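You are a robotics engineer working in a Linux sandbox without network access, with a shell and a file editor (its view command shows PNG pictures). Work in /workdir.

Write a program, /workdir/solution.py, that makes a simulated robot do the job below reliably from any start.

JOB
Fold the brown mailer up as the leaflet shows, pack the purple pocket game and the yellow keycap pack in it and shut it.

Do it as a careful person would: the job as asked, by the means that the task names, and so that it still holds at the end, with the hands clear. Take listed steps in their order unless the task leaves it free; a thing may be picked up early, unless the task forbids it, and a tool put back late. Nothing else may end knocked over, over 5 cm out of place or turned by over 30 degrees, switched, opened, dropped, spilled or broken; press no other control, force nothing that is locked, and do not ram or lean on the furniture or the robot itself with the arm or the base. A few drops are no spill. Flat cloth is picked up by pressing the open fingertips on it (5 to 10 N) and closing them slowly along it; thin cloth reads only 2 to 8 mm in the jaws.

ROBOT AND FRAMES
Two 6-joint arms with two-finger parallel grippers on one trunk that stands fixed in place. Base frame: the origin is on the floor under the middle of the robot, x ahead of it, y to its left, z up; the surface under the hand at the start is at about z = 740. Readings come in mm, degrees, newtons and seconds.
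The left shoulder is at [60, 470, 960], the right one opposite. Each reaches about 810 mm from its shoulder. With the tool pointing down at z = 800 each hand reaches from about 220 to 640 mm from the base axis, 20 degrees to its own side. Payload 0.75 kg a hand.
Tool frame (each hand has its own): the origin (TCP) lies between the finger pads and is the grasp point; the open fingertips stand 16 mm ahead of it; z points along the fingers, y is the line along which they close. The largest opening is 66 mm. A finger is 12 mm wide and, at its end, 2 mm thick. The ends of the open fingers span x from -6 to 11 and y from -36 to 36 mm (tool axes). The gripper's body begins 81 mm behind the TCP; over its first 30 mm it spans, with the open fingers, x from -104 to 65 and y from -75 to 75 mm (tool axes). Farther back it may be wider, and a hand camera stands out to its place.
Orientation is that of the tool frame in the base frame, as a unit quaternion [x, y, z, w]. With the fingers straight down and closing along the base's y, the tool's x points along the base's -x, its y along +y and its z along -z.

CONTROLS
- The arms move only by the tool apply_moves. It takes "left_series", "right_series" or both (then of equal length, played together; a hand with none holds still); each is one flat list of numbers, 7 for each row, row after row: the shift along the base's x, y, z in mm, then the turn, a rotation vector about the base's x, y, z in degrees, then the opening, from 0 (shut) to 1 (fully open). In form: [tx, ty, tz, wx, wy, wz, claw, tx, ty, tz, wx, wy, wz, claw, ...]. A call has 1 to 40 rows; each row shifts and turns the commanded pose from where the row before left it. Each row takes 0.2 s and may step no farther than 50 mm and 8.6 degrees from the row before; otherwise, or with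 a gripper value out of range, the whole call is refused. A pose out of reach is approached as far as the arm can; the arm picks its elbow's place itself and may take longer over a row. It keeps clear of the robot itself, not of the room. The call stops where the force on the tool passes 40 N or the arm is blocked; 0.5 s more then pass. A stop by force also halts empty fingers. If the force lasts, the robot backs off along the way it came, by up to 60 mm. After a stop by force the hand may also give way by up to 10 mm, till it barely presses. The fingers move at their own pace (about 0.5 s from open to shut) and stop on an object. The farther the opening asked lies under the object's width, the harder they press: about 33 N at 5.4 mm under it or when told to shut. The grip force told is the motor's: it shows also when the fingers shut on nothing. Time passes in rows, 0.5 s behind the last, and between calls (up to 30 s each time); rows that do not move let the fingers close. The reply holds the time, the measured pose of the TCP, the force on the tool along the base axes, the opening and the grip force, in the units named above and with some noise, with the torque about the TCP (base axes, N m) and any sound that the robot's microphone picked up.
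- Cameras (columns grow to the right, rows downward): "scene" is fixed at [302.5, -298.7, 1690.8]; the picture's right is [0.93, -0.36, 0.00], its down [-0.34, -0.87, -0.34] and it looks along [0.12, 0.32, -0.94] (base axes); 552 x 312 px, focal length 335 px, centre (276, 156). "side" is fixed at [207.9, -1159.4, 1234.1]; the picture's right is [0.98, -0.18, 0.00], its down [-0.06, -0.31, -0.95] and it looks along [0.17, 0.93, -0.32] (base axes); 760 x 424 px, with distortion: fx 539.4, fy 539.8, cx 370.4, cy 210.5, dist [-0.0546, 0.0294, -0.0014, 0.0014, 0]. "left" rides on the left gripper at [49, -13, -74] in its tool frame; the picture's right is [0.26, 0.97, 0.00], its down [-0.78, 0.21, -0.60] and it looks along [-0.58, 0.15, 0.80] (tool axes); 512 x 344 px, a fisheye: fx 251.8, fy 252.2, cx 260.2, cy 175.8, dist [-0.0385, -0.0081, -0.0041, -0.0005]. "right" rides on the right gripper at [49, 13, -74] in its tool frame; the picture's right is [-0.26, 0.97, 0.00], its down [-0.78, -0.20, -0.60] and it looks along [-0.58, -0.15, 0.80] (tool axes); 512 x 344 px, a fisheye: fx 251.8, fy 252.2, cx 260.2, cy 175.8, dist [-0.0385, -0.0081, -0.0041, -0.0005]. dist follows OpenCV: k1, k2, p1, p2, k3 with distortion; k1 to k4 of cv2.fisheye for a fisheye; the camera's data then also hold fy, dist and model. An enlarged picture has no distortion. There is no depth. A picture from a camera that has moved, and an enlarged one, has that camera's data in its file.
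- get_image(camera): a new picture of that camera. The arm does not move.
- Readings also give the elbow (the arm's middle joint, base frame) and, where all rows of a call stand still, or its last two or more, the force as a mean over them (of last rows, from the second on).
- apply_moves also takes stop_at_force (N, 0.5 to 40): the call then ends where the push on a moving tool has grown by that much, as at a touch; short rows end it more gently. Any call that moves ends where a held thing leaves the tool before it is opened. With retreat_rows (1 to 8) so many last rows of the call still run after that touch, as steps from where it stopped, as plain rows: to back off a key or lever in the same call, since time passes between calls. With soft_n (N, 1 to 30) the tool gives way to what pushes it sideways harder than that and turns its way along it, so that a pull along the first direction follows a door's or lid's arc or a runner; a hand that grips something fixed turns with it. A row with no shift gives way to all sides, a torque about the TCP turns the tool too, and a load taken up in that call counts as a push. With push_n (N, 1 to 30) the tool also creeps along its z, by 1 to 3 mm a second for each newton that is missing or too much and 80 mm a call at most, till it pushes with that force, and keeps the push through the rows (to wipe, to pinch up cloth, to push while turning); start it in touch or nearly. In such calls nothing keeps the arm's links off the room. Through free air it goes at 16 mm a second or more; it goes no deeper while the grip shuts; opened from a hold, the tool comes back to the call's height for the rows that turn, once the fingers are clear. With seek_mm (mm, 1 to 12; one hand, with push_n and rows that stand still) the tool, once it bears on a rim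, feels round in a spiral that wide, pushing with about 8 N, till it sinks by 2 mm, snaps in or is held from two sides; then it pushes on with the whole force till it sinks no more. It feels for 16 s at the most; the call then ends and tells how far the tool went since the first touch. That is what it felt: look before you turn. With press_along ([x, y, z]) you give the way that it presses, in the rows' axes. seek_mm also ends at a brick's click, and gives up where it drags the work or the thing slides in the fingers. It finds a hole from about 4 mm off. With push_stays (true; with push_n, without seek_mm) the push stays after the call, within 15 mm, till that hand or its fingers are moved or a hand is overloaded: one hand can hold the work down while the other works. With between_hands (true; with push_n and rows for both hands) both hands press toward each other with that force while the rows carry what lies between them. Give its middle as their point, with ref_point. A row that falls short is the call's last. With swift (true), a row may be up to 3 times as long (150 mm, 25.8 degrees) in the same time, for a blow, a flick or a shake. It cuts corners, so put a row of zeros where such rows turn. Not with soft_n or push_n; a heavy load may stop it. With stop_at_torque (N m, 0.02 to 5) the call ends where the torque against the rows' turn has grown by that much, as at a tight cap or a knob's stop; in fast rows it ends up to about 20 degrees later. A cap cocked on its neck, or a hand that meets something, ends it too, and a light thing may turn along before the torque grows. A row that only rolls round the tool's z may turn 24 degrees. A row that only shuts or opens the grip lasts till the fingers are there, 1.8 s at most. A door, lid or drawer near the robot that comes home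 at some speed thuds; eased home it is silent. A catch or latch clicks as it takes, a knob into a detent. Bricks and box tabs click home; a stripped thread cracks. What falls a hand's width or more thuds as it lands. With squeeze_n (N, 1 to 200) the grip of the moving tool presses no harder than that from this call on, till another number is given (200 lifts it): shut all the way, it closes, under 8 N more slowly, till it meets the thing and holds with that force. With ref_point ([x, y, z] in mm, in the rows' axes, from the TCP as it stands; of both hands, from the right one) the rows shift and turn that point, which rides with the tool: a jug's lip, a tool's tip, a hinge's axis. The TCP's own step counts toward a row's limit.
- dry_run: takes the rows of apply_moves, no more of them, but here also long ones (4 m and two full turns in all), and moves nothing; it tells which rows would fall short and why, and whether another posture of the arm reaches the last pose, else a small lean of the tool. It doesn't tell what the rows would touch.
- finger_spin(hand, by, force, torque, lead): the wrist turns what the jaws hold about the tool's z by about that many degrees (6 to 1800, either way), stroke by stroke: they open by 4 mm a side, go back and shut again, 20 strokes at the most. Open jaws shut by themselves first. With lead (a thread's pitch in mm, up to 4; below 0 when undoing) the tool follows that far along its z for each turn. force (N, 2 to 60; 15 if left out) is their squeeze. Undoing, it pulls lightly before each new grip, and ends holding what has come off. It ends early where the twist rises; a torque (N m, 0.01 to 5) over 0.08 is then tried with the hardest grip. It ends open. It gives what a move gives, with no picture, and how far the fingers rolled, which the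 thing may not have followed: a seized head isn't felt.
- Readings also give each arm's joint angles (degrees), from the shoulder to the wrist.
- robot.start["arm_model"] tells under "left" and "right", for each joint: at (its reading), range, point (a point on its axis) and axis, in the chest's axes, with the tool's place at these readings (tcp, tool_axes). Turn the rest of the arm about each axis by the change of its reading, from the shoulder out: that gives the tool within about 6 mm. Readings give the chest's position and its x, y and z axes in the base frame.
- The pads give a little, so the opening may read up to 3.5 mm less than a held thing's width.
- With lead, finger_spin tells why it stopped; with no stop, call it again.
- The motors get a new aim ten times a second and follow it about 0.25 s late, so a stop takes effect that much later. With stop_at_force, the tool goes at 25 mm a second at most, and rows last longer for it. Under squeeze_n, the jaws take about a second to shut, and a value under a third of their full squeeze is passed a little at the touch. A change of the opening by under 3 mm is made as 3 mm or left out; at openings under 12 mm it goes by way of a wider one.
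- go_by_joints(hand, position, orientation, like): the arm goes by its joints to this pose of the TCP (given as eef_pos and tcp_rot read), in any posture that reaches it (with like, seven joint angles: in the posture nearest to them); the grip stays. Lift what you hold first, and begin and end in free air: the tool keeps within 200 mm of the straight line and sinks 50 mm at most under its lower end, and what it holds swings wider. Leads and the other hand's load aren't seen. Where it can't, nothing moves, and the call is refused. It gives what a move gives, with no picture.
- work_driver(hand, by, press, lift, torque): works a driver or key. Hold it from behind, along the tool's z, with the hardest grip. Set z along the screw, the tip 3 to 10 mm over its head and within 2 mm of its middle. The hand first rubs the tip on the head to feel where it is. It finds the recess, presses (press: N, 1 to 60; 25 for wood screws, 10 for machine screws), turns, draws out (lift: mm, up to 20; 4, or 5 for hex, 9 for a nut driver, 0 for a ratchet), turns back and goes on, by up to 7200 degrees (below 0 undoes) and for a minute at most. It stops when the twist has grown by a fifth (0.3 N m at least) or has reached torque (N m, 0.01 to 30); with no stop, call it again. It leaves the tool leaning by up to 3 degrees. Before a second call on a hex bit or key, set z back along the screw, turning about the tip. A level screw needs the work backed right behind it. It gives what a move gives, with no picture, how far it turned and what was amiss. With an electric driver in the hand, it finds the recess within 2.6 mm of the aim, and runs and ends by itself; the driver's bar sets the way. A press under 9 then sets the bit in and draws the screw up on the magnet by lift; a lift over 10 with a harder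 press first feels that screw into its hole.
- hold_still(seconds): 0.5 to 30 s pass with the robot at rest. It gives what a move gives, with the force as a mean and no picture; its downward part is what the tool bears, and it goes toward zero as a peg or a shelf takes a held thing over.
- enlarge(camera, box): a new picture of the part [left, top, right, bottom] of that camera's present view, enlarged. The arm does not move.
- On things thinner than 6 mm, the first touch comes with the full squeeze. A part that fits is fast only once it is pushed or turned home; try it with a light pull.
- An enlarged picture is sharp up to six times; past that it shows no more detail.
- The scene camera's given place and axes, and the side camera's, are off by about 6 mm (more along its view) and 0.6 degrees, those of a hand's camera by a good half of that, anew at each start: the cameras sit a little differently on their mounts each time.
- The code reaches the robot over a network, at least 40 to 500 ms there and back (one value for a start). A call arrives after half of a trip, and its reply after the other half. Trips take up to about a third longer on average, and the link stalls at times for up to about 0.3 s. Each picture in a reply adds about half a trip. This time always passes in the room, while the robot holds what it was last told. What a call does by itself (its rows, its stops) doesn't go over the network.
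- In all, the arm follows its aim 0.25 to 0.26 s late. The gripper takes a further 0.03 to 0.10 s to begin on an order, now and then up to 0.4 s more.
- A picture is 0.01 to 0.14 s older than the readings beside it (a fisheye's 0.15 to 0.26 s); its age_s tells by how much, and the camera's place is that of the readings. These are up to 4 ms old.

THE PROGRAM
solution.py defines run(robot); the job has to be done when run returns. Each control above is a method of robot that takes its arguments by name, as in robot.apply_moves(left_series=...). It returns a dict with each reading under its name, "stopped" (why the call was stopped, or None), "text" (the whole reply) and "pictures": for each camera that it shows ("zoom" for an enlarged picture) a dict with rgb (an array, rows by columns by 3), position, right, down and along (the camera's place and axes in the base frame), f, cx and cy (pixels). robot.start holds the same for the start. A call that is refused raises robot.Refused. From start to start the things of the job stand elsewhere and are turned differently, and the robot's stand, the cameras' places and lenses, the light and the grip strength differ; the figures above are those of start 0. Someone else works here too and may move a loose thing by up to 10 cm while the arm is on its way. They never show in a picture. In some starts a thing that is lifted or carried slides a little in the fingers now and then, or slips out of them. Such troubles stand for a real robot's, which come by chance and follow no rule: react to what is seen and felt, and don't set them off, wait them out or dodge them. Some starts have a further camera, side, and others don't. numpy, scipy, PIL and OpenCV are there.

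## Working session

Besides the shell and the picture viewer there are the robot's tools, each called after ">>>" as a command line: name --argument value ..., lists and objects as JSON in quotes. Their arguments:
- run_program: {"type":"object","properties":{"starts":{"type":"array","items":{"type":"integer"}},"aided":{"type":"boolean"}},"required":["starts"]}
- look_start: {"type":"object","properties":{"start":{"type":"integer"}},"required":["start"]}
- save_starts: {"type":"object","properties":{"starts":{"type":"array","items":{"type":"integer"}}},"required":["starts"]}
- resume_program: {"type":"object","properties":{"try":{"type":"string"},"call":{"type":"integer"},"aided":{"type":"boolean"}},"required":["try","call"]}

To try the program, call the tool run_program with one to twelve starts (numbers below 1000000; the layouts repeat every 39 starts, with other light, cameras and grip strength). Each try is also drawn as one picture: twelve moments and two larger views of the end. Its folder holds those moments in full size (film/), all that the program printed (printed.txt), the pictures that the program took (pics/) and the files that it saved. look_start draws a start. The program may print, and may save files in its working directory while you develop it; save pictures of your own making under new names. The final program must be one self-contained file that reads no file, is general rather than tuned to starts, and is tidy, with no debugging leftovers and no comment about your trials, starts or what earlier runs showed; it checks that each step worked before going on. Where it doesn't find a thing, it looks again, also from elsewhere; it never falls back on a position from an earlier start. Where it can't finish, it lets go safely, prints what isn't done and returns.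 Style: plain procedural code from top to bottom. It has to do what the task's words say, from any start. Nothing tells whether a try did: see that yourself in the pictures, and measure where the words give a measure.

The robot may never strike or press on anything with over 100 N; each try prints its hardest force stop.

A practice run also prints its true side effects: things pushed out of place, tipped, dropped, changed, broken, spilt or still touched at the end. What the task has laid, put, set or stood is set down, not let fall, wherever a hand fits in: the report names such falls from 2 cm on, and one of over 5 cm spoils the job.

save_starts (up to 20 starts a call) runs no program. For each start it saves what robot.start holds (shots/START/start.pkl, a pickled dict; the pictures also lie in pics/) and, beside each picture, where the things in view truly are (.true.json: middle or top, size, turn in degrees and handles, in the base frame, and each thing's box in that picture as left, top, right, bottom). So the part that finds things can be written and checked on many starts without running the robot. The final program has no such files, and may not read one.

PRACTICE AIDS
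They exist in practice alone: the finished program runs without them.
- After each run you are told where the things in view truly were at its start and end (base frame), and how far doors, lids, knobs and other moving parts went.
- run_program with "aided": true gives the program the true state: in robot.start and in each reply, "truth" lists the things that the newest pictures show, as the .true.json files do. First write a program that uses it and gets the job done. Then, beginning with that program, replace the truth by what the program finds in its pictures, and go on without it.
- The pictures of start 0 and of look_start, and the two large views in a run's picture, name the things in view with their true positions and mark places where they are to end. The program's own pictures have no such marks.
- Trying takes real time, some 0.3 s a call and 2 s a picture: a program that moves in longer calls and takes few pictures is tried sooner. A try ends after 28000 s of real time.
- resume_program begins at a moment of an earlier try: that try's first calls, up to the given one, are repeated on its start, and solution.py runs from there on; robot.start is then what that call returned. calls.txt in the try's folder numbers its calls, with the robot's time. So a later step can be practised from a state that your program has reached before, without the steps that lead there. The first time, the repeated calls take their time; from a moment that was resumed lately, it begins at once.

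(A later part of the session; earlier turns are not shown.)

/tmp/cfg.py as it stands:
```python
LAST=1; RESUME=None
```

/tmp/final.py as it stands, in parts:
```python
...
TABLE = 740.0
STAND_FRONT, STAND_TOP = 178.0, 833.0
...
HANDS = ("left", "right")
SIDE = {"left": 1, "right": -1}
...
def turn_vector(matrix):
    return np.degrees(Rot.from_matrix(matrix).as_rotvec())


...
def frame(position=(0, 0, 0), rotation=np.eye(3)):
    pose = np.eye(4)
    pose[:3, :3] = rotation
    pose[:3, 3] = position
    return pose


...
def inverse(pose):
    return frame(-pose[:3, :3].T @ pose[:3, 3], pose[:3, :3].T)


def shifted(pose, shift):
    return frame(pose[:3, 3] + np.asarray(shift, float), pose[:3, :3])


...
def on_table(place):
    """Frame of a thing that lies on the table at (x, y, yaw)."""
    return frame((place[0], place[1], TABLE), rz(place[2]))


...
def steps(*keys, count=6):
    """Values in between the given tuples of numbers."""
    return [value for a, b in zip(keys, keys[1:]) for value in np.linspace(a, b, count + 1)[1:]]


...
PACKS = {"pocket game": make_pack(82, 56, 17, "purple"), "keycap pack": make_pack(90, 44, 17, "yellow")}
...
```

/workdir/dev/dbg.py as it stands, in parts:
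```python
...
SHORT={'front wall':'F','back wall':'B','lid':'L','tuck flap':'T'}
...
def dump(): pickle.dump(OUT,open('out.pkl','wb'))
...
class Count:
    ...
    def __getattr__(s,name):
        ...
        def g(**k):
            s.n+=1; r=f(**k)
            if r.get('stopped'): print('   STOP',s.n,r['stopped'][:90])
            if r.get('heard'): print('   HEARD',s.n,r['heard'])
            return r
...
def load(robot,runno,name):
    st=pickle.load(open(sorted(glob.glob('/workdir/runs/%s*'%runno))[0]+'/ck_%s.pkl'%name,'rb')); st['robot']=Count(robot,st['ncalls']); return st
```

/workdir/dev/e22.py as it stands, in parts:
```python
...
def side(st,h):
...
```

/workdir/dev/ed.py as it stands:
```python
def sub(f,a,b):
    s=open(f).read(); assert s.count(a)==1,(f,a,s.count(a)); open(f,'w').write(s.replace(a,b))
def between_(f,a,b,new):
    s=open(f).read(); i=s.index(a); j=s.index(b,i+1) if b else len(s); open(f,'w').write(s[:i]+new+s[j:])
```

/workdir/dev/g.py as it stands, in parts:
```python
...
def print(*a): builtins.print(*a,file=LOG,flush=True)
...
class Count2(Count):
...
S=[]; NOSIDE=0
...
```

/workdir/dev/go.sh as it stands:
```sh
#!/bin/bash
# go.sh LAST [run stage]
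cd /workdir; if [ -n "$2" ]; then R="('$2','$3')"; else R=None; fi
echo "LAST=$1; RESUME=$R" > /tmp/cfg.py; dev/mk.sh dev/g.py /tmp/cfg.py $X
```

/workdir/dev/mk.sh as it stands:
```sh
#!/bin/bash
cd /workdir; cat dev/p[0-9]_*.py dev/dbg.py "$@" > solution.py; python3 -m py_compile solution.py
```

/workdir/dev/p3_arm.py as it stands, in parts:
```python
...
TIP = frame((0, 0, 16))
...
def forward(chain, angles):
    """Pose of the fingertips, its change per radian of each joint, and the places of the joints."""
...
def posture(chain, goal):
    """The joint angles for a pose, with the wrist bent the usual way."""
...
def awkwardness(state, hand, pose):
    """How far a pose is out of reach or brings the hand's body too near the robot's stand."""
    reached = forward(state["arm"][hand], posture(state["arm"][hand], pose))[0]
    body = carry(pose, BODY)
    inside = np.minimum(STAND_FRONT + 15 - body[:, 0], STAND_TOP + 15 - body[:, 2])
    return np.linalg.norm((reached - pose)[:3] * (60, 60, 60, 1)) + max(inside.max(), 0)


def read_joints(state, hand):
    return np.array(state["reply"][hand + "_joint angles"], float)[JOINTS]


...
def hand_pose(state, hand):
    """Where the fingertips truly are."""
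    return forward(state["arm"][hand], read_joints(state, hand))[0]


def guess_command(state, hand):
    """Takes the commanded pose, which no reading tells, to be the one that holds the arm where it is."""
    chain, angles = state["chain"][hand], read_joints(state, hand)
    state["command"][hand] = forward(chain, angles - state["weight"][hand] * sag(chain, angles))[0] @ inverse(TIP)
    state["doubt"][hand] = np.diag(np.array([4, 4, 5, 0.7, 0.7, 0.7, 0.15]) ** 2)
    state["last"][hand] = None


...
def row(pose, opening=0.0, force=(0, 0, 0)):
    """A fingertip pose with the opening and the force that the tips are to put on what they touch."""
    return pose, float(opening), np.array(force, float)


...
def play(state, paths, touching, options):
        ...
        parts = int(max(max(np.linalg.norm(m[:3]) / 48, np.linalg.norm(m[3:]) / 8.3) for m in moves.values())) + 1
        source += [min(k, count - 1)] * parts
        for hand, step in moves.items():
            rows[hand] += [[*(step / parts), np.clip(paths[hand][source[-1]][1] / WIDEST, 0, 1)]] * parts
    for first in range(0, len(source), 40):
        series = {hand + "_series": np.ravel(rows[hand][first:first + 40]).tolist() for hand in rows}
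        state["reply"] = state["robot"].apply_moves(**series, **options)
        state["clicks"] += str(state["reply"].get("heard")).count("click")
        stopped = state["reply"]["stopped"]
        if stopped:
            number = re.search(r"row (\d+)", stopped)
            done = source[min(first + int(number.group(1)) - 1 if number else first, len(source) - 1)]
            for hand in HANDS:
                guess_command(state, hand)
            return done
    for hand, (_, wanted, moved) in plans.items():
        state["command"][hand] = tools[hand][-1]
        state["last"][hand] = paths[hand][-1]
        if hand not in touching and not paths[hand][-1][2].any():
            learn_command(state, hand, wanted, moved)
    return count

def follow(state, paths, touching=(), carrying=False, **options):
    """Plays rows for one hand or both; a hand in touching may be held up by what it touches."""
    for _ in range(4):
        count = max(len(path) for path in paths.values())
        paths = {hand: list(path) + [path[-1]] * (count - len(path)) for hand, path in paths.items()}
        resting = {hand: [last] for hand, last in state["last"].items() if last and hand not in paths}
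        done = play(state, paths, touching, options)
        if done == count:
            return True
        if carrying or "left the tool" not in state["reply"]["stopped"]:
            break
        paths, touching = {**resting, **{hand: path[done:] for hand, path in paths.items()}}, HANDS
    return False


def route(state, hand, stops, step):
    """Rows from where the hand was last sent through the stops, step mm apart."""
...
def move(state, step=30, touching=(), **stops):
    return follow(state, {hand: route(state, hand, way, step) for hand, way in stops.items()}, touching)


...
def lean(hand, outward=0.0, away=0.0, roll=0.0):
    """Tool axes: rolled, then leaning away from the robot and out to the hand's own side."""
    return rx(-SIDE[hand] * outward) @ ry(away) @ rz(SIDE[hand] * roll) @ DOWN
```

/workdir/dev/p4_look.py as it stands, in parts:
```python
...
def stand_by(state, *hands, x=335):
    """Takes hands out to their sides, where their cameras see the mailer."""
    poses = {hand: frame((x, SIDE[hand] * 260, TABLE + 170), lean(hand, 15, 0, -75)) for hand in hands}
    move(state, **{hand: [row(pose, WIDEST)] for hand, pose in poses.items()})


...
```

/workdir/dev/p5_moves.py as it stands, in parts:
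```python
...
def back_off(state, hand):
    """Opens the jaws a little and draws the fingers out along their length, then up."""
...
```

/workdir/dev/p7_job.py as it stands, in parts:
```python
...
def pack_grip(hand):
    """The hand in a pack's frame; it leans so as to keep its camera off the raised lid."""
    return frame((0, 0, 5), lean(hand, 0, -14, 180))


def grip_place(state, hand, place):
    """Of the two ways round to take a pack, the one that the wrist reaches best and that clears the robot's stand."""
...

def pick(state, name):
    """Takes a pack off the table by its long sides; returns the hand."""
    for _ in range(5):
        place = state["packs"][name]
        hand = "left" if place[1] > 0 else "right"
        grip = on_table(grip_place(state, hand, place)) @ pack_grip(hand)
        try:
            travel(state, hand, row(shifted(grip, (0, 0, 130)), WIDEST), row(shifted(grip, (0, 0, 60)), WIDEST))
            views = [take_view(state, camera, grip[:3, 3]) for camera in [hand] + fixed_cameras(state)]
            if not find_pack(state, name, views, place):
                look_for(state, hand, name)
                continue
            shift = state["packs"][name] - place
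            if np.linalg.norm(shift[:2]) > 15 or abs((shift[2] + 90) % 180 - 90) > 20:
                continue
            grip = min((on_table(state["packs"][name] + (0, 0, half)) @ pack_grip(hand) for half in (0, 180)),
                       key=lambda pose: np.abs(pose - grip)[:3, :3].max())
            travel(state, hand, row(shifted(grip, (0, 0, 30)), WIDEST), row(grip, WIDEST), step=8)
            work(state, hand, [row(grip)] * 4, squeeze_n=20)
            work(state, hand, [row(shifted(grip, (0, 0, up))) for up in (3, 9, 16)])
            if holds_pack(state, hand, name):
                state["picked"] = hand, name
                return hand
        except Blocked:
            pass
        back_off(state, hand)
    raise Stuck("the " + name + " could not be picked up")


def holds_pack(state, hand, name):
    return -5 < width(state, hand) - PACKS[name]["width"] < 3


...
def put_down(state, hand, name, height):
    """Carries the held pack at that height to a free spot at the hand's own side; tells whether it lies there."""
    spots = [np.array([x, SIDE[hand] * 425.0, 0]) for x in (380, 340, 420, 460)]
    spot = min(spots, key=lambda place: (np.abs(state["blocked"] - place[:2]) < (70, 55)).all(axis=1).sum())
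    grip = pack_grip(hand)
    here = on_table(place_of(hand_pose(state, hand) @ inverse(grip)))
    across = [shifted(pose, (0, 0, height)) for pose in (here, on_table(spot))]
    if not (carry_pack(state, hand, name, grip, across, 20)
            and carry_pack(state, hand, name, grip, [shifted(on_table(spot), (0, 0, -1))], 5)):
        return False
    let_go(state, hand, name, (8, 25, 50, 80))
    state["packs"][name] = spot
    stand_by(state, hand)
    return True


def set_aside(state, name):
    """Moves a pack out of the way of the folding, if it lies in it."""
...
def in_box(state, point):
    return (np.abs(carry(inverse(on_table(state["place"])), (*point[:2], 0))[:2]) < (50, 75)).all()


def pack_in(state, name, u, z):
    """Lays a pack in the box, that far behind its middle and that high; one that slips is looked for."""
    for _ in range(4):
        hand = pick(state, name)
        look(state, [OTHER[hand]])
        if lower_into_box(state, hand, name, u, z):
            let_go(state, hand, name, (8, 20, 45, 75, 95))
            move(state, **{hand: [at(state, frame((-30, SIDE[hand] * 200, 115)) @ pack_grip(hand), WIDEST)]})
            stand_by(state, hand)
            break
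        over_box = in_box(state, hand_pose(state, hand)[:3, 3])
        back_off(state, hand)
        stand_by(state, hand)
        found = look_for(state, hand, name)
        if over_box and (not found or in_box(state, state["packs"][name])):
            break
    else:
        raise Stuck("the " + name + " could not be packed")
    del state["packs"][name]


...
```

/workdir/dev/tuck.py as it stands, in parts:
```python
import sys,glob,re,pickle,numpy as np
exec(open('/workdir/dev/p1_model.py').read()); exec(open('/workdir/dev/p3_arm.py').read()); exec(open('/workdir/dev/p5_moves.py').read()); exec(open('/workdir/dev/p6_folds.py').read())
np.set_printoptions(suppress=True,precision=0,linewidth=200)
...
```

```bash
cd /workdir/dev; python3 - <<'E'
from ed import *
sub('p3_arm.py','''        stopped = state["reply"]["stopped"]
        if stopped:
            number = re.search(r"row (\\d+)", stopped)
            done = source[min(first + int(number.group(1)) - 1 if number else first, len(source) - 1)]
            for hand in HANDS:
''','''        stopped, short = state["reply"]["stopped"], re.search(r"out of reach.*", state["reply"]["text"])
        if stopped or short:
            number = re.search(r"row (\\d+)", stopped or short.group())
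            done = source[min(first + int(number.group(1)) - 1 if number else first, len(source) - 1)]
            for hand in HANDS if stopped else paths:
''')
sub('p3_arm.py','''"left the tool" not in state["reply"]["stopped"]:''','''"left the tool" not in str(state["reply"]["stopped"]):''')
sub('p7_job.py','''def pick(state, name):
    """Takes a pack off the table by its long sides; returns the hand."""
    for _ in range(5):
''','''def side_spot(state, hand):
    """A free place on the table at the hand's own side."""
    spots = [np.array([x, SIDE[hand] * 425.0, 0]) for x in (380, 340, 420, 460)]
    return min(spots, key=lambda place: (np.abs(state["blocked"] - place[:2]) < (70, 55)).all(axis=1).sum())


def drag_out(state, hand, name):
    """Slides a pack under the fingertips away from the robot's stand, beside which the jaws can't get at it."""
    start = state["packs"][name]
    goal = start + (side_spot(state, hand) - start) * (0.6, 0.6, 0)
    tops = [frame((*place[:2], TABLE + PACKS[name]["thickness"]), lean(hand, 0, 30))
            for place in [start] * 3 + steps(start, goal, count=14)]
    path = [row(top, 20, (1.5, 0, -7)) for top in tops] + [row(shifted(tops[-1], (0, 0, up)), 20) for up in (0, 15, 45)]
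    if (move(state, **{hand: [row(shifted(tops[0], (0, 0, up)), 20) for up in (100, 25)]})
            and follow(state, {hand: route(state, hand, [row(tops[0], 20)], 6) + path}, HANDS)):
        state["packs"][name] = goal
    back_off(state, hand)


def pick(state, name):
    """Takes a pack off the table by its long sides; returns the hand."""
    for _ in range(7):
''')
sub('p7_job.py','''                return hand
        except Blocked:
            pass
        back_off(state, hand)
''','''                return hand
            back_off(state, hand)
        except Blocked:
            back_off(state, hand)
            if state["packs"][name][0] < STAND_FRONT + 150:
                drag_out(state, hand, name)
''')
sub('p7_job.py','''    spots = [np.array([x, SIDE[hand] * 425.0, 0]) for x in (380, 340, 420, 460)]
    spot = min(spots, key=lambda place: (np.abs(state["blocked"] - place[:2]) < (70, 55)).all(axis=1).sum())
    grip = pack_grip(hand)
''','''    spot, grip = side_spot(state, hand), pack_grip(hand)
''')
sub('p7_job.py','''        over_box = in_box(state, hand_pose(state, hand)[:3, 3])
''','''        if holds_pack(state, hand, name) and put_down(state, hand, name, 78):
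            continue
        over_box = in_box(state, hand_pose(state, hand)[:3, 3])
''')
sub('dbg.py',"""            if r.get('heard')""","""            if 'out of reach' in r.get('text',''): print('   SHORT',s.n,re.search(r'\\w+ hand out of reach.*',r['text']).group()[:200])
            if r.get('heard')""")
E
awk 'length>120' p[0-9]_*.py
cat > /tmp/x.py <<'E'

def run(robot):
    st=load(robot,'093_start2417','0'); st['robot']=Count2(robot,44); st['reply']=robot.start; S.append(st)
    for h in HANDS: guess_command(st,h)
    st['packs']['keycap pack']=np.array([304,-340,104.])
    global play
    _play=play
    def play(state,paths,touching,options):
        r=_play(state,paths,touching,options)
        for h in paths: print('play',state['robot'].n,h,'want',paths[h][-1][0][:3,3],'got',hand_pose(state,h)[:3,3],read_joints(state,h),state['reply'][h+'_force'],state['reply'][h+'_width'])
        return r
    try: set_aside(st,'keycap pack')
    except Exception: print(traceback.format_exc()[-500:])
    dump()
E
X=/tmp/x.py ./go.sh 1
```

```text
(no output)
```

>>> resume_program --try "092_start2417" --call 44 --aided true

```text
start 2417: the program ran to its end; ended at 143 s after 24 calls; force stops 0; side effects: none; picture: runs/096_start2417/film.png
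truly, at the start (base frame, mm): brown mailer middle [298.0, -70.0, 741.0], turned -121.0 degrees; purple pocket game middle [279.0, 311.0, 748.0], turned 155.0 degrees; brown mailer inside top [302.0, -73.0, 743.0], turned -121.0 degrees; yellow keycap pack middle [304.0, -342.0, 748.0], turned -166.0 degrees; brown mailer right lid wing middle [389.0, -233.0, 741.0], turned to 0.0 degrees (shut 90.0, open 0.0); brown mailer right back ear middle [314.0, -200.0, 741.0], turned to 0.0 degrees (shut 90.0, open 0.0); brown mailer lid middle [436.0, -153.0, 741.0], turned to -0.0 degrees (shut 90.0, open 0.0); brown mailer back wall middle [368.0, -112.0, 741.0], turned to -0.0 degrees (shut 90.0, open 0.0); brown mailer tuck flap middle [501.0, -192.0, 741.0], turned to -0.0 degrees (shut 90.0, open 0.0); brown mailer right outer wall middle [241.0, -166.0, 741.0], turned to -0.0 degrees (shut 90.0, open 0.0); brown mailer right wall top middle [224.0, -194.0, 741.0], turned to 0.0 degrees (shut 90.0, open 0.0); brown mailer right inner wall middle [208.0, -221.0, 741.0], turned to 0.0 degrees (shut 90.0, open 0.0); brown mailer left lid wing middle [484.0, -74.0, 741.0], turned to 0.0 degrees (shut 90.0, open 0.0); brown mailer left back ear middle [420.0, -23.0, 741.0], turned to 0.0 degrees (shut 90.0, open 0.0); brown mailer left inner wall middle [389.0, 80.0, 741.0], turned to 0.0 degrees (shut 90.0, open 0.0); brown mailer left wall top middle [373.0, 53.0, 741.0], turned to 0.0 degrees (shut 90.0, open 0.0)
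truly, at the end (base frame, mm): brown mailer middle [298.0, -70.0, 741.0], turned -121.0 degrees; purple pocket game middle [376.0, 424.0, 748.0], turned 90.0 degrees; brown mailer inside top [302.0, -73.0, 743.0], turned -121.0 degrees; yellow keycap pack middle [381.0, -426.0, 748.0], turned -90.0 degrees; brown mailer right lid wing middle [389.0, -233.0, 741.0], turned to 0.0 degrees (shut 90.0, open 0.0); brown mailer right back ear middle [314.0, -200.0, 741.0], turned to 0.0 degrees (shut 90.0, open 0.0); brown mailer right wall top middle [224.0, -194.0, 741.0], turned to 0.0 degrees (shut 90.0, open 0.0); brown mailer right inner wall middle [208.0, -221.0, 741.0], turned to 0.0 degrees (shut 90.0, open 0.0); brown mailer right outer wall middle [241.0, -166.0, 741.0], turned to -0.0 degrees (shut 90.0, open 0.0); brown mailer lid middle [436.0, -153.0, 741.0], turned to -0.0 degrees (shut 90.0, open 0.0); brown mailer back wall middle [368.0, -112.0, 741.0], turned to -0.0 degrees (shut 90.0, open 0.0); brown mailer tuck flap middle [501.0, -192.0, 741.0], turned to -0.0 degrees (shut 90.0, open 0.0); brown mailer left inner wall middle [389.0, 80.0, 741.0], turned to 0.0 degrees (shut 90.0, open 0.0); brown mailer left front ear middle [283.0, 59.0, 741.0], turned to -0.0 degrees (shut 90.0, open 0.0); brown mailer left wall top middle [373.0, 53.0, 741.0], turned to 0.0 degrees (shut 90.0, open 0.0); brown mailer right front ear middle [177.0, -118.0, 741.0], turned to -0.0 degrees (shut 90.0, open 0.0)
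truly, parts that move: brown mailer right lid wing turns from 90 (shut) to 0 (open) degrees: 0 at the start, 0 to 0 on the way, 0 at the end; brown mailer right back ear turns from 90 (shut) to 0 (open) degrees: 0 at the start, 0 to 0 on the way, 0 at the end; brown mailer lid turns from 90 (shut) to 0 (open) degrees: -0 at the start, -0 to -0 on the way, -0 at the end; brown mailer back wall turns from 90 (shut) to 0 (open) degrees: -0 at the start, -0 to -0 on the way, -0 at the end; brown mailer tuck flap turns from 90 (shut) to 0 (open) degrees: -0 at the start, -0 to -0 on the way, -0 at the end; brown mailer right outer wall turns from 90 (shut) to 0 (open) degrees: -0 at the start, -0 to -0 on the way, -0 at the end; brown mailer right wall top turns from 90 (shut) to 0 (open) degrees: 0 at the start, 0 to 0 on the way, 0 at the end; brown mailer right inner wall turns from 90 (shut) to 0 (open) degrees: 0 at the start, 0 to 0 on the way, 0 at the end
```

```bash
cd /workdir/runs; cut -c1-260 096*/log.txt
```

```text
play 45 right want [ 304. -340.  805.] got [ 309.2 -338.3  805.2] [ 37.5   9.4 130.9 -18.3  47.4 -51.9] [-1.0, -2.0, 0.2] 66.0
  pack key True [ 243.1 -382.6   98.6] 0.92 153 true ([242.0, -385.0, 748.0], 99.0)
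play 49 right want [ 243.1 -382.6  805. ] got [ 240.  -381.8  805.4] [ 38.8  -1.5 146.6 -18.2  44.3 -44.6] [1.9, 1.0, -0.5] 66.0
  pack key True [ 242.4 -383.8   98.6] 0.93 165 true ([242.0, -385.0, 748.0], 99.0)
   SHORT 53 right hand out of reach, approached as far as the arm can: row 4 (row 4: the arm would meet the robot's body; short by 5.0 mm and 0.0 degrees)
play 53 right want [ 242.4 -383.8  745. ] got [ 240.  -386.2  778.5] [ 37.9   4.3 148.2 -21.4  37.1 -41.5] [0.7, 1.0, 4.5] 66.0
play 54 right want [ 237.6 -369.4  896.4] got [ 237.5 -372.7  894. ] [ 40.8 -15.7 138.2 -13.2  67.  -50.4] [-0.6, -2.3, -1.1] 66.0
play 55 right want [ 242.4 -383.8  782. ] got [ 239.9 -386.8  779.9] [ 15.3  18.2 131.6   9.5  60.5   9.8] [-0.5, 1.4, 0.7] 20.1
play 56 right want [ 325.  -408.5  802. ] got [ 324.3 -408.9  800.1] [  9.4  24.1 113.5   4.3  72.9   8.1] [5.0, 1.5, -1.6] 20.1
play 57 right want [ 359.4 -408.8  910.7] got [ 359.2 -410.9  908.9] [ 8.4 17.  99.3  3.5 94.3  8.9] [3.3, -0.1, 0.0] 34.2
play 58 right want [ 325.  -408.5  805. ] got [ 324.6 -407.4  802. ] [ 24.    7.6 134.7 -20.7  43.9 -58.1] [-1.1, 1.2, -1.8] 66.0
  pack key True [ 326.5 -407.    98.3] 0.90 141 true ([327.0, -408.0, 748.0], 99.0)
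play 62 right want [ 326.5 -407.   745. ] got [ 326.  -406.2  745.1] [ 24.   18.7 135.3 -26.4  33.1 -50.3] [1.9, 1.9, -2.6] 66.0
play 63 right want [ 326.5 -407.   745. ] got [ 326.7 -406.5  745.5] [ 23.8  18.7 135.1 -26.   33.3 -51.1] [0.7, 0.5, 0.1] 42.6
play 64 right want [ 326.5 -407.   761. ] got [ 328.2 -406.8  762.3] [ 23.8  15.3 135.2 -24.7  35.9 -52.4] [2.0, 0.8, 0.0] 42.6
play 65 right want [ 380. -425.  761.] got [ 381.4 -424.3  763.6] [   9.5   13.8  137.7   -9.    14.9 -161.1] [-0.1, -0.1, 1.9] 42.6
play 66 right want [ 380. -425.  744.] got [ 381.6 -424.9  745.3] [   9.5   17.7  137.4  -12.3   11.8 -157.9] [-1.1, -0.8, -0.6] 42.6
play 67 right want [ 380. -425.  824.] got [ 380.9 -425.1  825.5] [   9.3    2.2  135.5   -4.6   28.9 -166.2] [-4.2, -0.7, -1.3] 54.6
play 68 right want [ 335. -260.  910.] got [ 336.1 -259.3  911.5] [ 29.2  -1.3 119.2  15.4  56.5 -52.9] [0.5, -0.1, -0.4] 66.0
```

```bash
cd /workdir/dev; cat > /tmp/x.py <<'E'

def dry(st,h,poses):
    tools=[st['command'][h]]+[forward(st['chain'][h],posture(st['arm'][h],p))[0]@inverse(TIP) for p in poses]
    rows=[[*(b-a)[:3,3],*turn_vector(b[:3,:3]@a[:3,:3].T),1] for a,b in zip(tools,tools[1:])]
    t=st['robot'].r.dry_run(**{h+'_series':np.ravel(rows).tolist()})['text']
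    m=re.search(r'short: row (\d+).*?: ([^;]*); short by ([\d.]+)',t)
    return 'ok' if 'fall short' not in t else (m.group(1)+m.group(2).split()[-1][:4] if m else t[:60])
def run(robot):
    st=load(robot,'093_start2417','0'); st['robot']=Count2(robot,44); st['reply']=robot.start; S.append(st)
    for h in HANDS: guess_command(st,h)
    stand_by(st,*HANDS)
    h='right'
    for x in (195,215,240):
        print('drag',x,[dry(st,h,[frame((x,-y,TABLE+17+up),lean(h,0,30)) for up in (100,25,-6)]) for y in (60,150,250,350,420,480,540)])
    for x in (270,300,330,560,600):
        for yaw in (0,45,90,135):
            print('grip',x,yaw,[dry(st,h,[shifted(on_table(grip_place(st,h,np.array([x,-y,yaw])))@pack_grip(h),(0,0,up)) for up in (130,60,0)]) for y in (40,150,300,400,470,540)])
E
X=/tmp/x.py ./go.sh 1
```

```text
(no output)
```

>>> resume_program --try "092_start2417" --call 44

```text
start 2417: the program ran to its end; ended at 137 s after 142 calls; force stops 0; side effects: none; picture: runs/097_start2417/film.png
truly, at the start (base frame, mm): brown mailer middle [298.0, -70.0, 741.0], turned -121.0 degrees; purple pocket game middle [279.0, 311.0, 748.0], turned 155.0 degrees; brown mailer inside top [302.0, -73.0, 743.0], turned -121.0 degrees; yellow keycap pack middle [304.0, -342.0, 748.0], turned -166.0 degrees; brown mailer right lid wing middle [389.0, -233.0, 741.0], turned to 0.0 degrees (shut 90.0, open 0.0); brown mailer right back ear middle [314.0, -200.0, 741.0], turned to 0.0 degrees (shut 90.0, open 0.0); brown mailer lid middle [436.0, -153.0, 741.0], turned to -0.0 degrees (shut 90.0, open 0.0); brown mailer back wall middle [368.0, -112.0, 741.0], turned to -0.0 degrees (shut 90.0, open 0.0); brown mailer tuck flap middle [501.0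, -192.0, 741.0], turned to -0.0 degrees (shut 90.0, open 0.0); brown mailer right outer wall middle [241.0, -166.0, 741.0], turned to -0.0 degrees (shut 90.0, open 0.0); brown mailer right wall top middle [224.0, -194.0, 741.0], turned to 0.0 degrees (shut 90.0, open 0.0); brown mailer right inner wall middle [208.0, -221.0, 741.0], turned to 0.0 degrees (shut 90.0, open 0.0); brown mailer left lid wing middle [484.0, -74.0, 741.0], turned to 0.0 degrees (shut 90.0, open 0.0); brown mailer left back ear middle [420.0, -23.0, 741.0], turned to 0.0 degrees (shut 90.0, open 0.0); brown mailer left inner wall middle [389.0, 80.0, 741.0], turned to 0.0 degrees (shut 90.0, open 0.0); brown mailer left wall top middle [373.0, 53.0, 741.0], turned to 0.0 degrees (shut 90.0, open 0.0)
truly, at the end (base frame, mm): brown mailer middle [298.0, -70.0, 741.0], turned -121.0 degrees; purple pocket game middle [376.0, 424.0, 748.0], turned 90.0 degrees; brown mailer inside top [302.0, -73.0, 743.0], turned -121.0 degrees; yellow keycap pack middle [242.0, -385.0, 748.0], turned -171.0 degrees; brown mailer right lid wing middle [389.0, -233.0, 741.0], turned to 0.0 degrees (shut 90.0, open 0.0); brown mailer right back ear middle [314.0, -200.0, 741.0], turned to 0.0 degrees (shut 90.0, open 0.0); brown mailer right wall top middle [224.0, -194.0, 741.0], turned to 0.0 degrees (shut 90.0, open 0.0); brown mailer right inner wall middle [208.0, -221.0, 741.0], turned to 0.0 degrees (shut 90.0, open 0.0); brown mailer right outer wall middle [241.0, -166.0, 741.0], turned to -0.0 degrees (shut 90.0, open 0.0); brown mailer lid middle [436.0, -153.0, 741.0], turned to -0.0 degrees (shut 90.0, open 0.0); brown mailer back wall middle [368.0, -112.0, 741.0], turned to -0.0 degrees (shut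 90.0, open 0.0); brown mailer tuck flap middle [501.0, -192.0, 741.0], turned to -0.0 degrees (shut 90.0, open 0.0); brown mailer left inner wall middle [389.0, 80.0, 741.0], turned to 0.0 degrees (shut 90.0, open 0.0); brown mailer left front ear middle [283.0, 59.0, 741.0], turned to -0.0 degrees (shut 90.0, open 0.0); brown mailer right front ear middle [177.0, -118.0, 741.0], turned to -0.0 degrees (shut 90.0, open 0.0); brown mailer left wall top middle [373.0, 53.0, 741.0], turned to 0.0 degrees (shut 90.0, open 0.0)
truly, parts that move: brown mailer right lid wing turns from 90 (shut) to 0 (open) degrees: 0 at the start, 0 to 0 on the way, 0 at the end; brown mailer right back ear turns from 90 (shut) to 0 (open) degrees: 0 at the start, 0 to 0 on the way, 0 at the end; brown mailer lid turns from 90 (shut) to 0 (open) degrees: -0 at the start, -0 to -0 on the way, -0 at the end; brown mailer back wall turns from 90 (shut) to 0 (open) degrees: -0 at the start, -0 to -0 on the way, -0 at the end; brown mailer tuck flap turns from 90 (shut) to 0 (open) degrees: -0 at the start, -0 to -0 on the way, -0 at the end; brown mailer right outer wall turns from 90 (shut) to 0 (open) degrees: -0 at the start, -0 to -0 on the way, -0 at the end; brown mailer right wall top turns from 90 (shut) to 0 (open) degrees: 0 at the start, 0 to 0 on the way, 0 at the end; brown mailer right inner wall turns from 90 (shut) to 0 (open) degrees: 0 at the start, 0 to 0 on the way, 0 at the end
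```

```bash
cd /workdir/runs; cut -c1-260 097*/log.txt
```

```text
drag 195 ['ok', 'ok', 'ok', 'ok', 'ok', 'ok', 'ok']
drag 215 ['ok', 'ok', 'ok', 'ok', 'ok', 'ok', 'ok']
drag 240 ['ok', 'ok', 'ok', 'ok', 'ok', 'ok', 'ok']
grip 270 0 ['ok', 'ok', 'ok', 'ok', 'ok', 'ok']
grip 270 45 ['ok', 'ok', 'ok', 'ok', 'ok', 'ok']
grip 270 90 ['ok', 'ok', 'ok', 'ok', 'ok', 'ok']
grip 270 135 ['ok', 'ok', 'ok', 'ok', 'ok', 'ok']
grip 300 0 ['ok', 'ok', 'ok', 'ok', 'ok', 'ok']
grip 300 45 ['ok', 'ok', 'ok', 'ok', 'ok', 'ok']
grip 300 90 ['ok', 'ok', 'ok', 'ok', 'ok', 'ok']
grip 300 135 ['ok', 'ok', 'ok', 'ok', 'ok', 'ok']
grip 330 0 ['ok', 'ok', 'ok', 'ok', 'ok', 'ok']
grip 330 45 ['ok', 'ok', 'ok', 'ok', 'ok', 'ok']
grip 330 90 ['ok', 'ok', 'ok', 'ok', 'ok', 'ok']
grip 330 135 ['ok', 'ok', 'ok', 'ok', 'ok', 'ok']
grip 560 0 ['ok', 'ok', 'ok', 'ok', 'ok', 'ok']
grip 560 45 ['1shou', '1shou', 'ok', 'ok', 'ok', 'ok']
grip 560 90 ['ok', 'ok', 'ok', 'ok', 'ok', 'ok']
grip 560 135 ['ok', 'ok', 'ok', 'ok', 'ok', 'ok']
grip 600 0 ['ok', 'ok', 'ok', 'ok', 'ok', 'ok']
grip 600 45 ['1shou', '1shou', '1shou', 'ok', 'ok', 'ok']
grip 600 90 ['ok', 'ok', 'ok', 'ok', 'ok', 'ok']
grip 600 135 ['ok', 'ok', 'ok', 'ok', 'ok', 'ok']
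```

```bash
cd /workdir/dev; cat > /tmp/a.py <<'E'
exec(open('/workdir/dev/lk.py').read().split("if __name__")[0])
st=pickle.load(open('/workdir/runs/093_start2417/ck_0.pkl','rb')); h='right'
for x,y,yaw in ((560,40,45),(560,150,45),(600,300,45),(560,300,45),(600,40,90),(600,40,0),(600,40,135)):
    for half in (0,180):
        g=on_table((x,-y,yaw+half))@pack_grip(h)
        print(x,y,yaw+half,'*' if grip_place(st,h,np.array([x,-y,yaw]))[2]==yaw+half else ' ',[(posture(st['arm'][h],shifted(g,(0,0,u))).round(),round(awkwardness(st,h,shifted(g,(0,0,u))))) for u in (0,130)])
E
python3 /tmp/a.py
```

```text
560 40 45 * [(array([ 39.,  66.,  39.,   4.,  57., 171.]), 9), (array([ 39.,  60.,  26.,   4.,  76., 171.]), 10)]
560 40 225   [(array([44., 66., 26., -9., 76.,  3.]), 76), (array([ 29.,  66.,  26.,  40.,  77., -16.]), 76)]
560 150 45 * [(array([ 31.,  53.,  64.,   4.,  50., 165.]), 0), (array([ 31.,  43.,  57.,   3.,  67., 167.]), 0)]
560 150 225   [(array([ 30.,  66.,  26.,   6.,  89., -14.]), 61), (array([ 19.,  66.,  26.,  41.,  96., -18.]), 71)]
600 300 45 * [(array([ 15.,  49.,  72.,   9.,  48., 145.]), 0), (array([ 15.,  38.,  67.,   7.,  64., 148.]), 0)]
600 300 225   [(array([ 20.,  66.,  37.,  -6.,  84., -23.]), 9), (array([ 20.,  59.,  26.,  -7., 101., -25.]), 10)]
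560 300 45   [(array([ 16.,  43.,  85.,  10.,  41., 145.]), 0), (array([ 16.,  30.,  80.,   8.,  58., 149.]), 0)]
560 300 225 * [(array([ 21.,  62.,  47.,  -6.,  85., -21.]), 0), (array([ 21.,  54.,  37.,  -6., 103., -23.]), 0)]
600 40 90 * [(array([ 36.,  66.,  26.,   9.,  68., 125.]), 76), (array([ 28.,  66.,  26.,  40.,  67., 110.]), 47)]
600 40 270   [(array([ 42.,  66.,  26., -11.,  70., -45.]), 85), (array([ 49.,  66.,  26., -41.,  69., -36.]), 64)]
600 40 0 * [(array([  42.,   66.,   26.,  -13.,   69., -133.]), 76), (array([  49.,   66.,   26.,  -41.,   67., -119.]), 47)]
600 40 180   [(array([36., 66., 26.,  7., 69., 37.]), 85), (array([28., 66., 26., 39., 69., 26.]), 68)]
600 40 135   [(array([35., 66., 26., 12., 70., 79.]), 81), (array([28., 66., 26., 41., 68., 69.]), 55)]
600 40 315 * [(array([ 43.,  66.,  26., -15.,  71., -88.]), 80), (array([ 49.,  66.,  26., -42.,  68., -78.]), 51)]
```

```bash
cd /workdir/dev; ./go.sh 8; python3 -m py_compile ../solution.py && echo ok
```

```text
ok
```

>>> run_program --starts '[3880,7741,23391,2417]' --aided true

```text
start 3880: the program ran to its end; ended at 1078 s after 414 calls; force stops 0; side effects: none; picture: runs/098_start3880/film.png
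truly, at the start (base frame, mm): brown mailer middle [241.0, -157.0, 741.0], turned -102.0 degrees; purple pocket game middle [337.0, 144.0, 748.0], turned 171.0 degrees; brown mailer inside top [245.0, -158.0, 743.0], turned -102.0 degrees; yellow keycap pack middle [312.0, -432.0, 748.0], turned 98.0 degrees; brown mailer left wall top middle [269.0, -16.0, 741.0], turned to 0.0 degrees (shut 90.0, open 0.0); brown mailer left outer wall middle [263.0, -48.0, 741.0], turned to -0.0 degrees (shut 90.0, open 0.0); brown mailer left inner wall middle [276.0, 14.0, 741.0], turned to 0.0 degrees (shut 90.0, open 0.0); brown mailer left back ear middle [339.0, -73.0, 741.0], turned to 0.0 degrees (shut 90.0, open 0.0); brown mailer left front ear middle [183.0, -41.0, 741.0], turned to -0.0 degrees (shut 90.0, open 0.0); brown mailer left lid wing middle [417.0, -99.0, 741.0], turned to 0.0 degrees (shut 90.0, open 0.0); brown mailer back wall middle [320.0, -174.0, 741.0], turned to -0.0 degrees (shut 90.0, open 0.0); brown mailer front wall middle [162.0, -141.0, 741.0], turned to 0.0 degrees (shut 90.0, open 0.0); brown mailer lid middle [398.0, -189.0, 741.0], turned to -0.0 degrees (shut 90.0, open 0.0); brown mailer right inner wall middle [206.0, -329.0, 741.0], turned to 0.0 degrees (shut 90.0, open 0.0); brown mailer right back ear middle [298.0, -274.0, 741.0], turned to 0.0 degrees (shut 90.0, open 0.0); brown mailer right outer wall middle [218.0, -267.0, 741.0], turned to -0.0 degrees (shut 90.0, open 0.0)
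truly, at the end (base frame, mm): brown mailer middle [394.0, -1.0, 741.0], turned -93.0 degrees; purple pocket game middle [399.0, -4.0, 751.0], turned -94.0 degrees; brown mailer inside top [398.0, -1.0, 743.0], turned -93.0 degrees; yellow keycap pack middle [399.0, -1.0, 768.0], turned -93.0 degrees; brown mailer right wall top middle [390.0, -81.0, 798.0], turned to 93.8 degrees (shut 90.0, open 0.0); brown mailer left wall top middle [399.0, 79.0, 798.0], turned to 94.4 degrees (shut 90.0, open 0.0); brown mailer right outer wall middle [390.0, -84.0, 770.0], turned to 89.5 degrees (shut 90.0, open 0.0); brown mailer right inner wall middle [390.0, -77.0, 770.0], turned to 85.5 degrees (shut 90.0, open 0.0); brown mailer right lid wing middle [391.0, -72.0, 775.0], turned to 91.7 degrees (shut 90.0, open 0.0); brown mailer left outer wall middle [399.0, 83.0, 770.0], turned to 89.5 degrees (shut 90.0, open 0.0); brown mailer left inner wall middle [399.0, 75.0, 770.0], turned to 84.9 degrees (shut 90.0, open 0.0); brown mailer left lid wing middle [399.0, 70.0, 775.0], turned to 91.9 degrees (shut 90.0, open 0.0); brown mailer lid middle [395.0, -1.0, 796.0], turned to 91.5 degrees (shut 90.0, open 0.0); brown mailer front wall middle [342.0, 2.0, 770.0], turned to 89.3 degrees (shut 90.0, open 0.0); brown mailer tuck flap middle [345.0, 2.0, 769.0], turned to 88.0 degrees (shut 90.0, open 0.0); brown mailer back wall middle [446.0, -4.0, 770.0], turned to 91.1 degrees (shut 90.0, open 0.0)
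truly, parts that move: brown mailer left wall top turns from 90 (shut) to 0 (open) degrees: 0 at the start, -0.5 to 98.9 on the way, 94.4 at the end; brown mailer left outer wall turns from 90 (shut) to 0 (open) degrees: -0 at the start, -0.3 to 90.5 on the way, 89.5 at the end; brown mailer left inner wall turns from 90 (shut) to 0 (open) degrees: 0 at the start, 0 to 108.2 on the way, 84.9 at the end; brown mailer left back ear turns from 90 (shut) to 0 (open) degrees: 0 at the start, -42.9 to 159.8 on the way, 89.5 at the end; brown mailer left front ear turns from 90 (shut) to 0 (open) degrees: -0 at the start, -29.2 to 161.3 on the way, 89.4 at the end; brown mailer left lid wing turns from 90 (shut) to 0 (open) degrees: 0 at the start, 0 to 156.9 on the way, 91.9 at the end; brown mailer back wall turns from 90 (shut) to 0 (open) degrees: -0 at the start, -0.1 to 152.8 on the way, 91.1 at the end; brown mailer front wall turns from 90 (shut) to 0 (open) degrees: 0 at the start, 0 to 149.1 on the way, 89.3 at the end
DONE retries {} ['scene', 'right', 'left', 'side'] right

start 7741: the program ran to its end; ended at 951 s after 391 calls; force stops 0; side effects: none; picture: runs/098_start7741/film.png
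truly, at the start (base frame, mm): brown mailer middle [241.0, -157.0, 741.0], turned -102.0 degrees; purple pocket game middle [337.0, 144.0, 748.0], turned 171.0 degrees; brown mailer inside top [245.0, -158.0, 743.0], turned -102.0 degrees; yellow keycap pack middle [312.0, -432.0, 748.0], turned 98.0 degrees; brown mailer left wall top middle [269.0, -16.0, 741.0], turned to 0.0 degrees (shut 90.0, open 0.0); brown mailer left inner wall middle [276.0, 14.0, 741.0], turned to 0.0 degrees (shut 90.0, open 0.0); brown mailer left outer wall middle [263.0, -48.0, 741.0], turned to -0.0 degrees (shut 90.0, open 0.0); brown mailer left back ear middle [339.0, -73.0, 741.0], turned to 0.0 degrees (shut 90.0, open 0.0); brown mailer left front ear middle [183.0, -41.0, 741.0], turned to -0.0 degrees (shut 90.0, open 0.0); brown mailer right inner wall middle [206.0, -329.0, 741.0], turned to 0.0 degrees (shut 90.0, open 0.0); brown mailer left lid wing middle [417.0, -99.0, 741.0], turned to 0.0 degrees (shut 90.0, open 0.0); brown mailer right wall top middle [212.0, -298.0, 741.0], turned to 0.0 degrees (shut 90.0, open 0.0); brown mailer back wall middle [320.0, -174.0, 741.0], turned to -0.0 degrees (shut 90.0, open 0.0); brown mailer right back ear middle [298.0, -274.0, 741.0], turned to 0.0 degrees (shut 90.0, open 0.0); brown mailer front wall middle [162.0, -141.0, 741.0], turned to 0.0 degrees (shut 90.0, open 0.0); brown mailer right outer wall middle [218.0, -267.0, 741.0], turned to -0.0 degrees (shut 90.0, open 0.0)
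truly, at the end (base frame, mm): brown mailer middle [389.0, -2.0, 741.0], turned -93.0 degrees; purple pocket game middle [392.0, -2.0, 751.0], turned -94.0 degrees; brown mailer inside top [393.0, -2.0, 743.0], turned -93.0 degrees; yellow keycap pack middle [393.0, -4.0, 768.0], turned -93.0 degrees; brown mailer right wall top middle [384.0, -82.0, 798.0], turned to 94.1 degrees (shut 90.0, open 0.0); brown mailer left wall top middle [393.0, 78.0, 798.0], turned to 94.4 degrees (shut 90.0, open 0.0); brown mailer right outer wall middle [384.0, -86.0, 770.0], turned to 89.5 degrees (shut 90.0, open 0.0); brown mailer left front ear middle [363.0, 79.0, 769.0], turned to 89.5 degrees (shut 90.0, open 0.0); brown mailer left outer wall middle [393.0, 81.0, 770.0], turned to 89.5 degrees (shut 90.0, open 0.0); brown mailer right lid wing middle [386.0, -75.0, 775.0], turned to 89.2 degrees (shut 90.0, open 0.0); brown mailer right inner wall middle [385.0, -79.0, 770.0], turned to 85.1 degrees (shut 90.0, open 0.0); brown mailer left inner wall middle [393.0, 74.0, 770.0], turned to 84.9 degrees (shut 90.0, open 0.0); brown mailer right back ear middle [413.0, -84.0, 768.0], turned to 89.5 degrees (shut 90.0, open 0.0); brown mailer left lid wing middle [394.0, 69.0, 775.0], turned to 92.1 degrees (shut 90.0, open 0.0); brown mailer left back ear middle [422.0, 76.0, 768.0], turned to 89.5 degrees (shut 90.0, open 0.0); brown mailer lid middle [389.0, -2.0, 796.0], turned to 91.5 degrees (shut 90.0, open 0.0)
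truly, parts that move: brown mailer left wall top turns from 90 (shut) to 0 (open) degrees: 0 at the start, -0.4 to 98.9 on the way, 94.4 at the end; brown mailer left inner wall turns from 90 (shut) to 0 (open) degrees: 0 at the start, 0 to 108.2 on the way, 84.9 at the end; brown mailer left outer wall turns from 90 (shut) to 0 (open) degrees: -0 at the start, -0.3 to 90.5 on the way, 89.5 at the end; brown mailer left back ear turns from 90 (shut) to 0 (open) degrees: 0 at the start, -41.9 to 159.8 on the way, 89.5 at the end; brown mailer left front ear turns from 90 (shut) to 0 (open) degrees: -0 at the start, -30.7 to 160.6 on the way, 89.5 at the end; brown mailer right inner wall turns from 90 (shut) to 0 (open) degrees: 0 at the start, 0 to 108.9 on the way, 85.1 at the end; brown mailer left lid wing turns from 90 (shut) to 0 (open) degrees: 0 at the start, 0 to 157.7 on the way, 92.1 at the end; brown mailer right wall top turns from 90 (shut) to 0 (open) degrees: 0 at the start, -0.2 to 98.9 on the way, 94.1 at the end
DONE retries {} ['scene', 'right', 'left', 'side'] right

start 23391: the program ran to its end; ended at 1154 s after 431 calls; force stops 0; side effects: none; picture: runs/098_start23391/film.png
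truly, at the start (base frame, mm): brown mailer middle [270.0, 18.0, 741.0], turned -126.0 degrees; purple pocket game middle [347.0, 372.0, 748.0], turned -112.0 degrees; brown mailer inside top [274.0, 15.0, 743.0], turned -126.0 degrees; yellow keycap pack middle [388.0, -258.0, 748.0], turned 165.0 degrees; brown mailer right lid wing middle [347.0, -152.0, 741.0], turned to 0.0 degrees (shut 90.0, open 0.0); brown mailer right back ear middle [275.0, -112.0, 741.0], turned to 0.0 degrees (shut 90.0, open 0.0); brown mailer lid middle [401.0, -76.0, 741.0], turned to -0.0 degrees (shut 90.0, open 0.0); brown mailer back wall middle [336.0, -30.0, 741.0], turned to -0.0 degrees (shut 90.0, open 0.0); brown mailer left inner wall middle [373.0, 160.0, 741.0], turned to 0.0 degrees (shut 90.0, open 0.0); brown mailer right outer wall middle [205.0, -73.0, 741.0], turned to -0.0 degrees (shut 90.0, open 0.0); brown mailer tuck flap middle [462.0, -120.0, 741.0], turned to -0.0 degrees (shut 90.0, open 0.0); brown mailer left wall top middle [354.0, 134.0, 741.0], turned to 0.0 degrees (shut 90.0, open 0.0); brown mailer right wall top middle [186.0, -99.0, 741.0], turned to 0.0 degrees (shut 90.0, open 0.0); brown mailer left outer wall middle [336.0, 108.0, 741.0], turned to -0.0 degrees (shut 90.0, open 0.0); brown mailer right inner wall middle [168.0, -125.0, 741.0], turned to 0.0 degrees (shut 90.0, open 0.0); brown mailer left front ear middle [266.0, 147.0, 741.0], turned to -0.0 degrees (shut 90.0, open 0.0)
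truly, at the end (base frame, mm): brown mailer middle [390.0, -8.0, 741.0], turned -95.0 degrees; purple pocket game middle [394.0, -9.0, 751.0], turned -95.0 degrees; brown mailer inside top [394.0, -9.0, 743.0], turned -95.0 degrees; yellow keycap pack middle [395.0, -10.0, 768.0], turned 85.0 degrees; brown mailer right wall top middle [383.0, -88.0, 798.0], turned to 93.9 degrees (shut 90.0, open 0.0); brown mailer right outer wall middle [382.0, -91.0, 770.0], turned to 89.5 degrees (shut 90.0, open 0.0); brown mailer left wall top middle [398.0, 72.0, 798.0], turned to 93.6 degrees (shut 90.0, open 0.0); brown mailer right inner wall middle [383.0, -84.0, 770.0], turned to 85.4 degrees (shut 90.0, open 0.0); brown mailer right lid wing middle [384.0, -79.0, 775.0], turned to 93.7 degrees (shut 90.0, open 0.0); brown mailer right back ear middle [411.0, -91.0, 768.0], turned to 89.5 degrees (shut 90.0, open 0.0); brown mailer left front ear middle [368.0, 74.0, 769.0], turned to 89.4 degrees (shut 90.0, open 0.0); brown mailer left outer wall middle [398.0, 75.0, 770.0], turned to 89.5 degrees (shut 90.0, open 0.0); brown mailer left inner wall middle [397.0, 68.0, 770.0], turned to 85.7 degrees (shut 90.0, open 0.0); brown mailer left lid wing middle [398.0, 63.0, 775.0], turned to 89.8 degrees (shut 90.0, open 0.0); brown mailer left back ear middle [426.0, 69.0, 768.0], turned to 89.5 degrees (shut 90.0, open 0.0); brown mailer lid middle [390.0, -8.0, 796.0], turned to 91.5 degrees (shut 90.0, open 0.0)
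truly, parts that move: brown mailer right lid wing turns from 90 (shut) to 0 (open) degrees: 0 at the start, -1.2 to 159.8 on the way, 93.7 at the end; brown mailer right back ear turns from 90 (shut) to 0 (open) degrees: 0 at the start, -38.7 to 160.7 on the way, 89.5 at the end; brown mailer lid turns from 90 (shut) to 0 (open) degrees: -0 at the start, -3.7 to 91.5 on the way, 91.5 at the end; brown mailer back wall turns from 90 (shut) to 0 (open) degrees: -0 at the start, -0.1 to 151.5 on the way, 91.1 at the end; brown mailer left inner wall turns from 90 (shut) to 0 (open) degrees: 0 at the start, 0 to 109.4 on the way, 85.7 at the end; brown mailer right outer wall turns from 90 (shut) to 0 (open) degrees: -0 at the start, -0.3 to 90.5 on the way, 89.5 at the end; brown mailer tuck flap turns from 90 (shut) to 0 (open) degrees: -0 at the start, -0 to 121.3 on the way, 88 at the end; brown mailer left wall top turns from 90 (shut) to 0 (open) degrees: 0 at the start, -0.5 to 98.7 on the way, 93.6 at the end
DONE retries {} ['scene', 'right', 'left', 'side'] left

start 2417: the program ran to its end; ended at 1009 s after 440 calls; force stops 0; side effects: none; picture: runs/098_start2417/film.png
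truly, at the start (base frame, mm): brown mailer middle [298.0, -70.0, 741.0], turned -121.0 degrees; purple pocket game middle [279.0, 311.0, 748.0], turned 155.0 degrees; brown mailer inside top [302.0, -73.0, 743.0], turned -121.0 degrees; yellow keycap pack middle [304.0, -342.0, 748.0], turned -166.0 degrees; brown mailer right lid wing middle [389.0, -233.0, 741.0], turned to 0.0 degrees (shut 90.0, open 0.0); brown mailer right back ear middle [314.0, -200.0, 741.0], turned to 0.0 degrees (shut 90.0, open 0.0); brown mailer lid middle [436.0, -153.0, 741.0], turned to -0.0 degrees (shut 90.0, open 0.0); brown mailer back wall middle [368.0, -112.0, 741.0], turned to -0.0 degrees (shut 90.0, open 0.0); brown mailer tuck flap middle [501.0, -192.0, 741.0], turned to -0.0 degrees (shut 90.0, open 0.0); brown mailer right outer wall middle [241.0, -166.0, 741.0], turned to -0.0 degrees (shut 90.0, open 0.0); brown mailer right wall top middle [224.0, -194.0, 741.0], turned to 0.0 degrees (shut 90.0, open 0.0); brown mailer right inner wall middle [208.0, -221.0, 741.0], turned to 0.0 degrees (shut 90.0, open 0.0); brown mailer left lid wing middle [484.0, -74.0, 741.0], turned to 0.0 degrees (shut 90.0, open 0.0); brown mailer left back ear middle [420.0, -23.0, 741.0], turned to 0.0 degrees (shut 90.0, open 0.0); brown mailer left inner wall middle [389.0, 80.0, 741.0], turned to 0.0 degrees (shut 90.0, open 0.0); brown mailer left wall top middle [373.0, 53.0, 741.0], turned to 0.0 degrees (shut 90.0, open 0.0)
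truly, at the end (base frame, mm): brown mailer middle [368.0, -4.0, 741.0], turned -90.0 degrees; purple pocket game middle [373.0, -6.0, 751.0], turned -90.0 degrees; brown mailer inside top [372.0, -4.0, 743.0], turned -90.0 degrees; yellow keycap pack middle [373.0, -5.0, 768.0], turned 90.0 degrees; brown mailer right wall top middle [368.0, -84.0, 798.0], turned to 94.5 degrees (shut 90.0, open 0.0); brown mailer left wall top middle [367.0, 76.0, 798.0], turned to 93.5 degrees (shut 90.0, open 0.0); brown mailer right outer wall middle [368.0, -88.0, 770.0], turned to 89.5 degrees (shut 90.0, open 0.0); brown mailer right front ear middle [338.0, -84.0, 769.0], turned to 89.4 degrees (shut 90.0, open 0.0); brown mailer right lid wing middle [369.0, -76.0, 775.0], turned to 89.7 degrees (shut 90.0, open 0.0); brown mailer right inner wall middle [368.0, -81.0, 770.0], turned to 84.7 degrees (shut 90.0, open 0.0); brown mailer left outer wall middle [367.0, 79.0, 770.0], turned to 89.5 degrees (shut 90.0, open 0.0); brown mailer left front ear middle [337.0, 76.0, 769.0], turned to 89.4 degrees (shut 90.0, open 0.0); brown mailer right back ear middle [397.0, -84.0, 768.0], turned to 89.5 degrees (shut 90.0, open 0.0); brown mailer left inner wall middle [367.0, 72.0, 770.0], turned to 85.8 degrees (shut 90.0, open 0.0); brown mailer left lid wing middle [368.0, 67.0, 776.0], turned to 93.8 degrees (shut 90.0, open 0.0); brown mailer left back ear middle [396.0, 76.0, 768.0], turned to 89.5 degrees (shut 90.0, open 0.0)
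truly, parts that move: brown mailer right lid wing turns from 90 (shut) to 0 (open) degrees: 0 at the start, -4.5 to 156.9 on the way, 89.7 at the end; brown mailer right back ear turns from 90 (shut) to 0 (open) degrees: 0 at the start, -33.2 to 160.3 on the way, 89.5 at the end; brown mailer lid turns from 90 (shut) to 0 (open) degrees: -0 at the start, -2 to 91.5 on the way, 91.5 at the end; brown mailer back wall turns from 90 (shut) to 0 (open) degrees: -0 at the start, -0.1 to 150 on the way, 91.1 at the end; brown mailer tuck flap turns from 90 (shut) to 0 (open) degrees: -0 at the start, -0 to 121.6 on the way, 88.1 at the end; brown mailer right outer wall turns from 90 (shut) to 0 (open) degrees: -0 at the start, -0.2 to 90.5 on the way, 89.5 at the end; brown mailer right wall top turns from 90 (shut) to 0 (open) degrees: 0 at the start, 0 to 99 on the way, 94.5 at the end; brown mailer right inner wall turns from 90 (shut) to 0 (open) degrees: 0 at the start, 0 to 100.1 on the way, 84.7 at the end
DONE retries {} ['scene', 'right', 'left', 'side'] right
```

```bash
cd /workdir/runs; grep -n "SHORT\|STOP" 098*/log.txt | grep -v "left the tool" | cut -c1-260
```

```text
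(no output)
```

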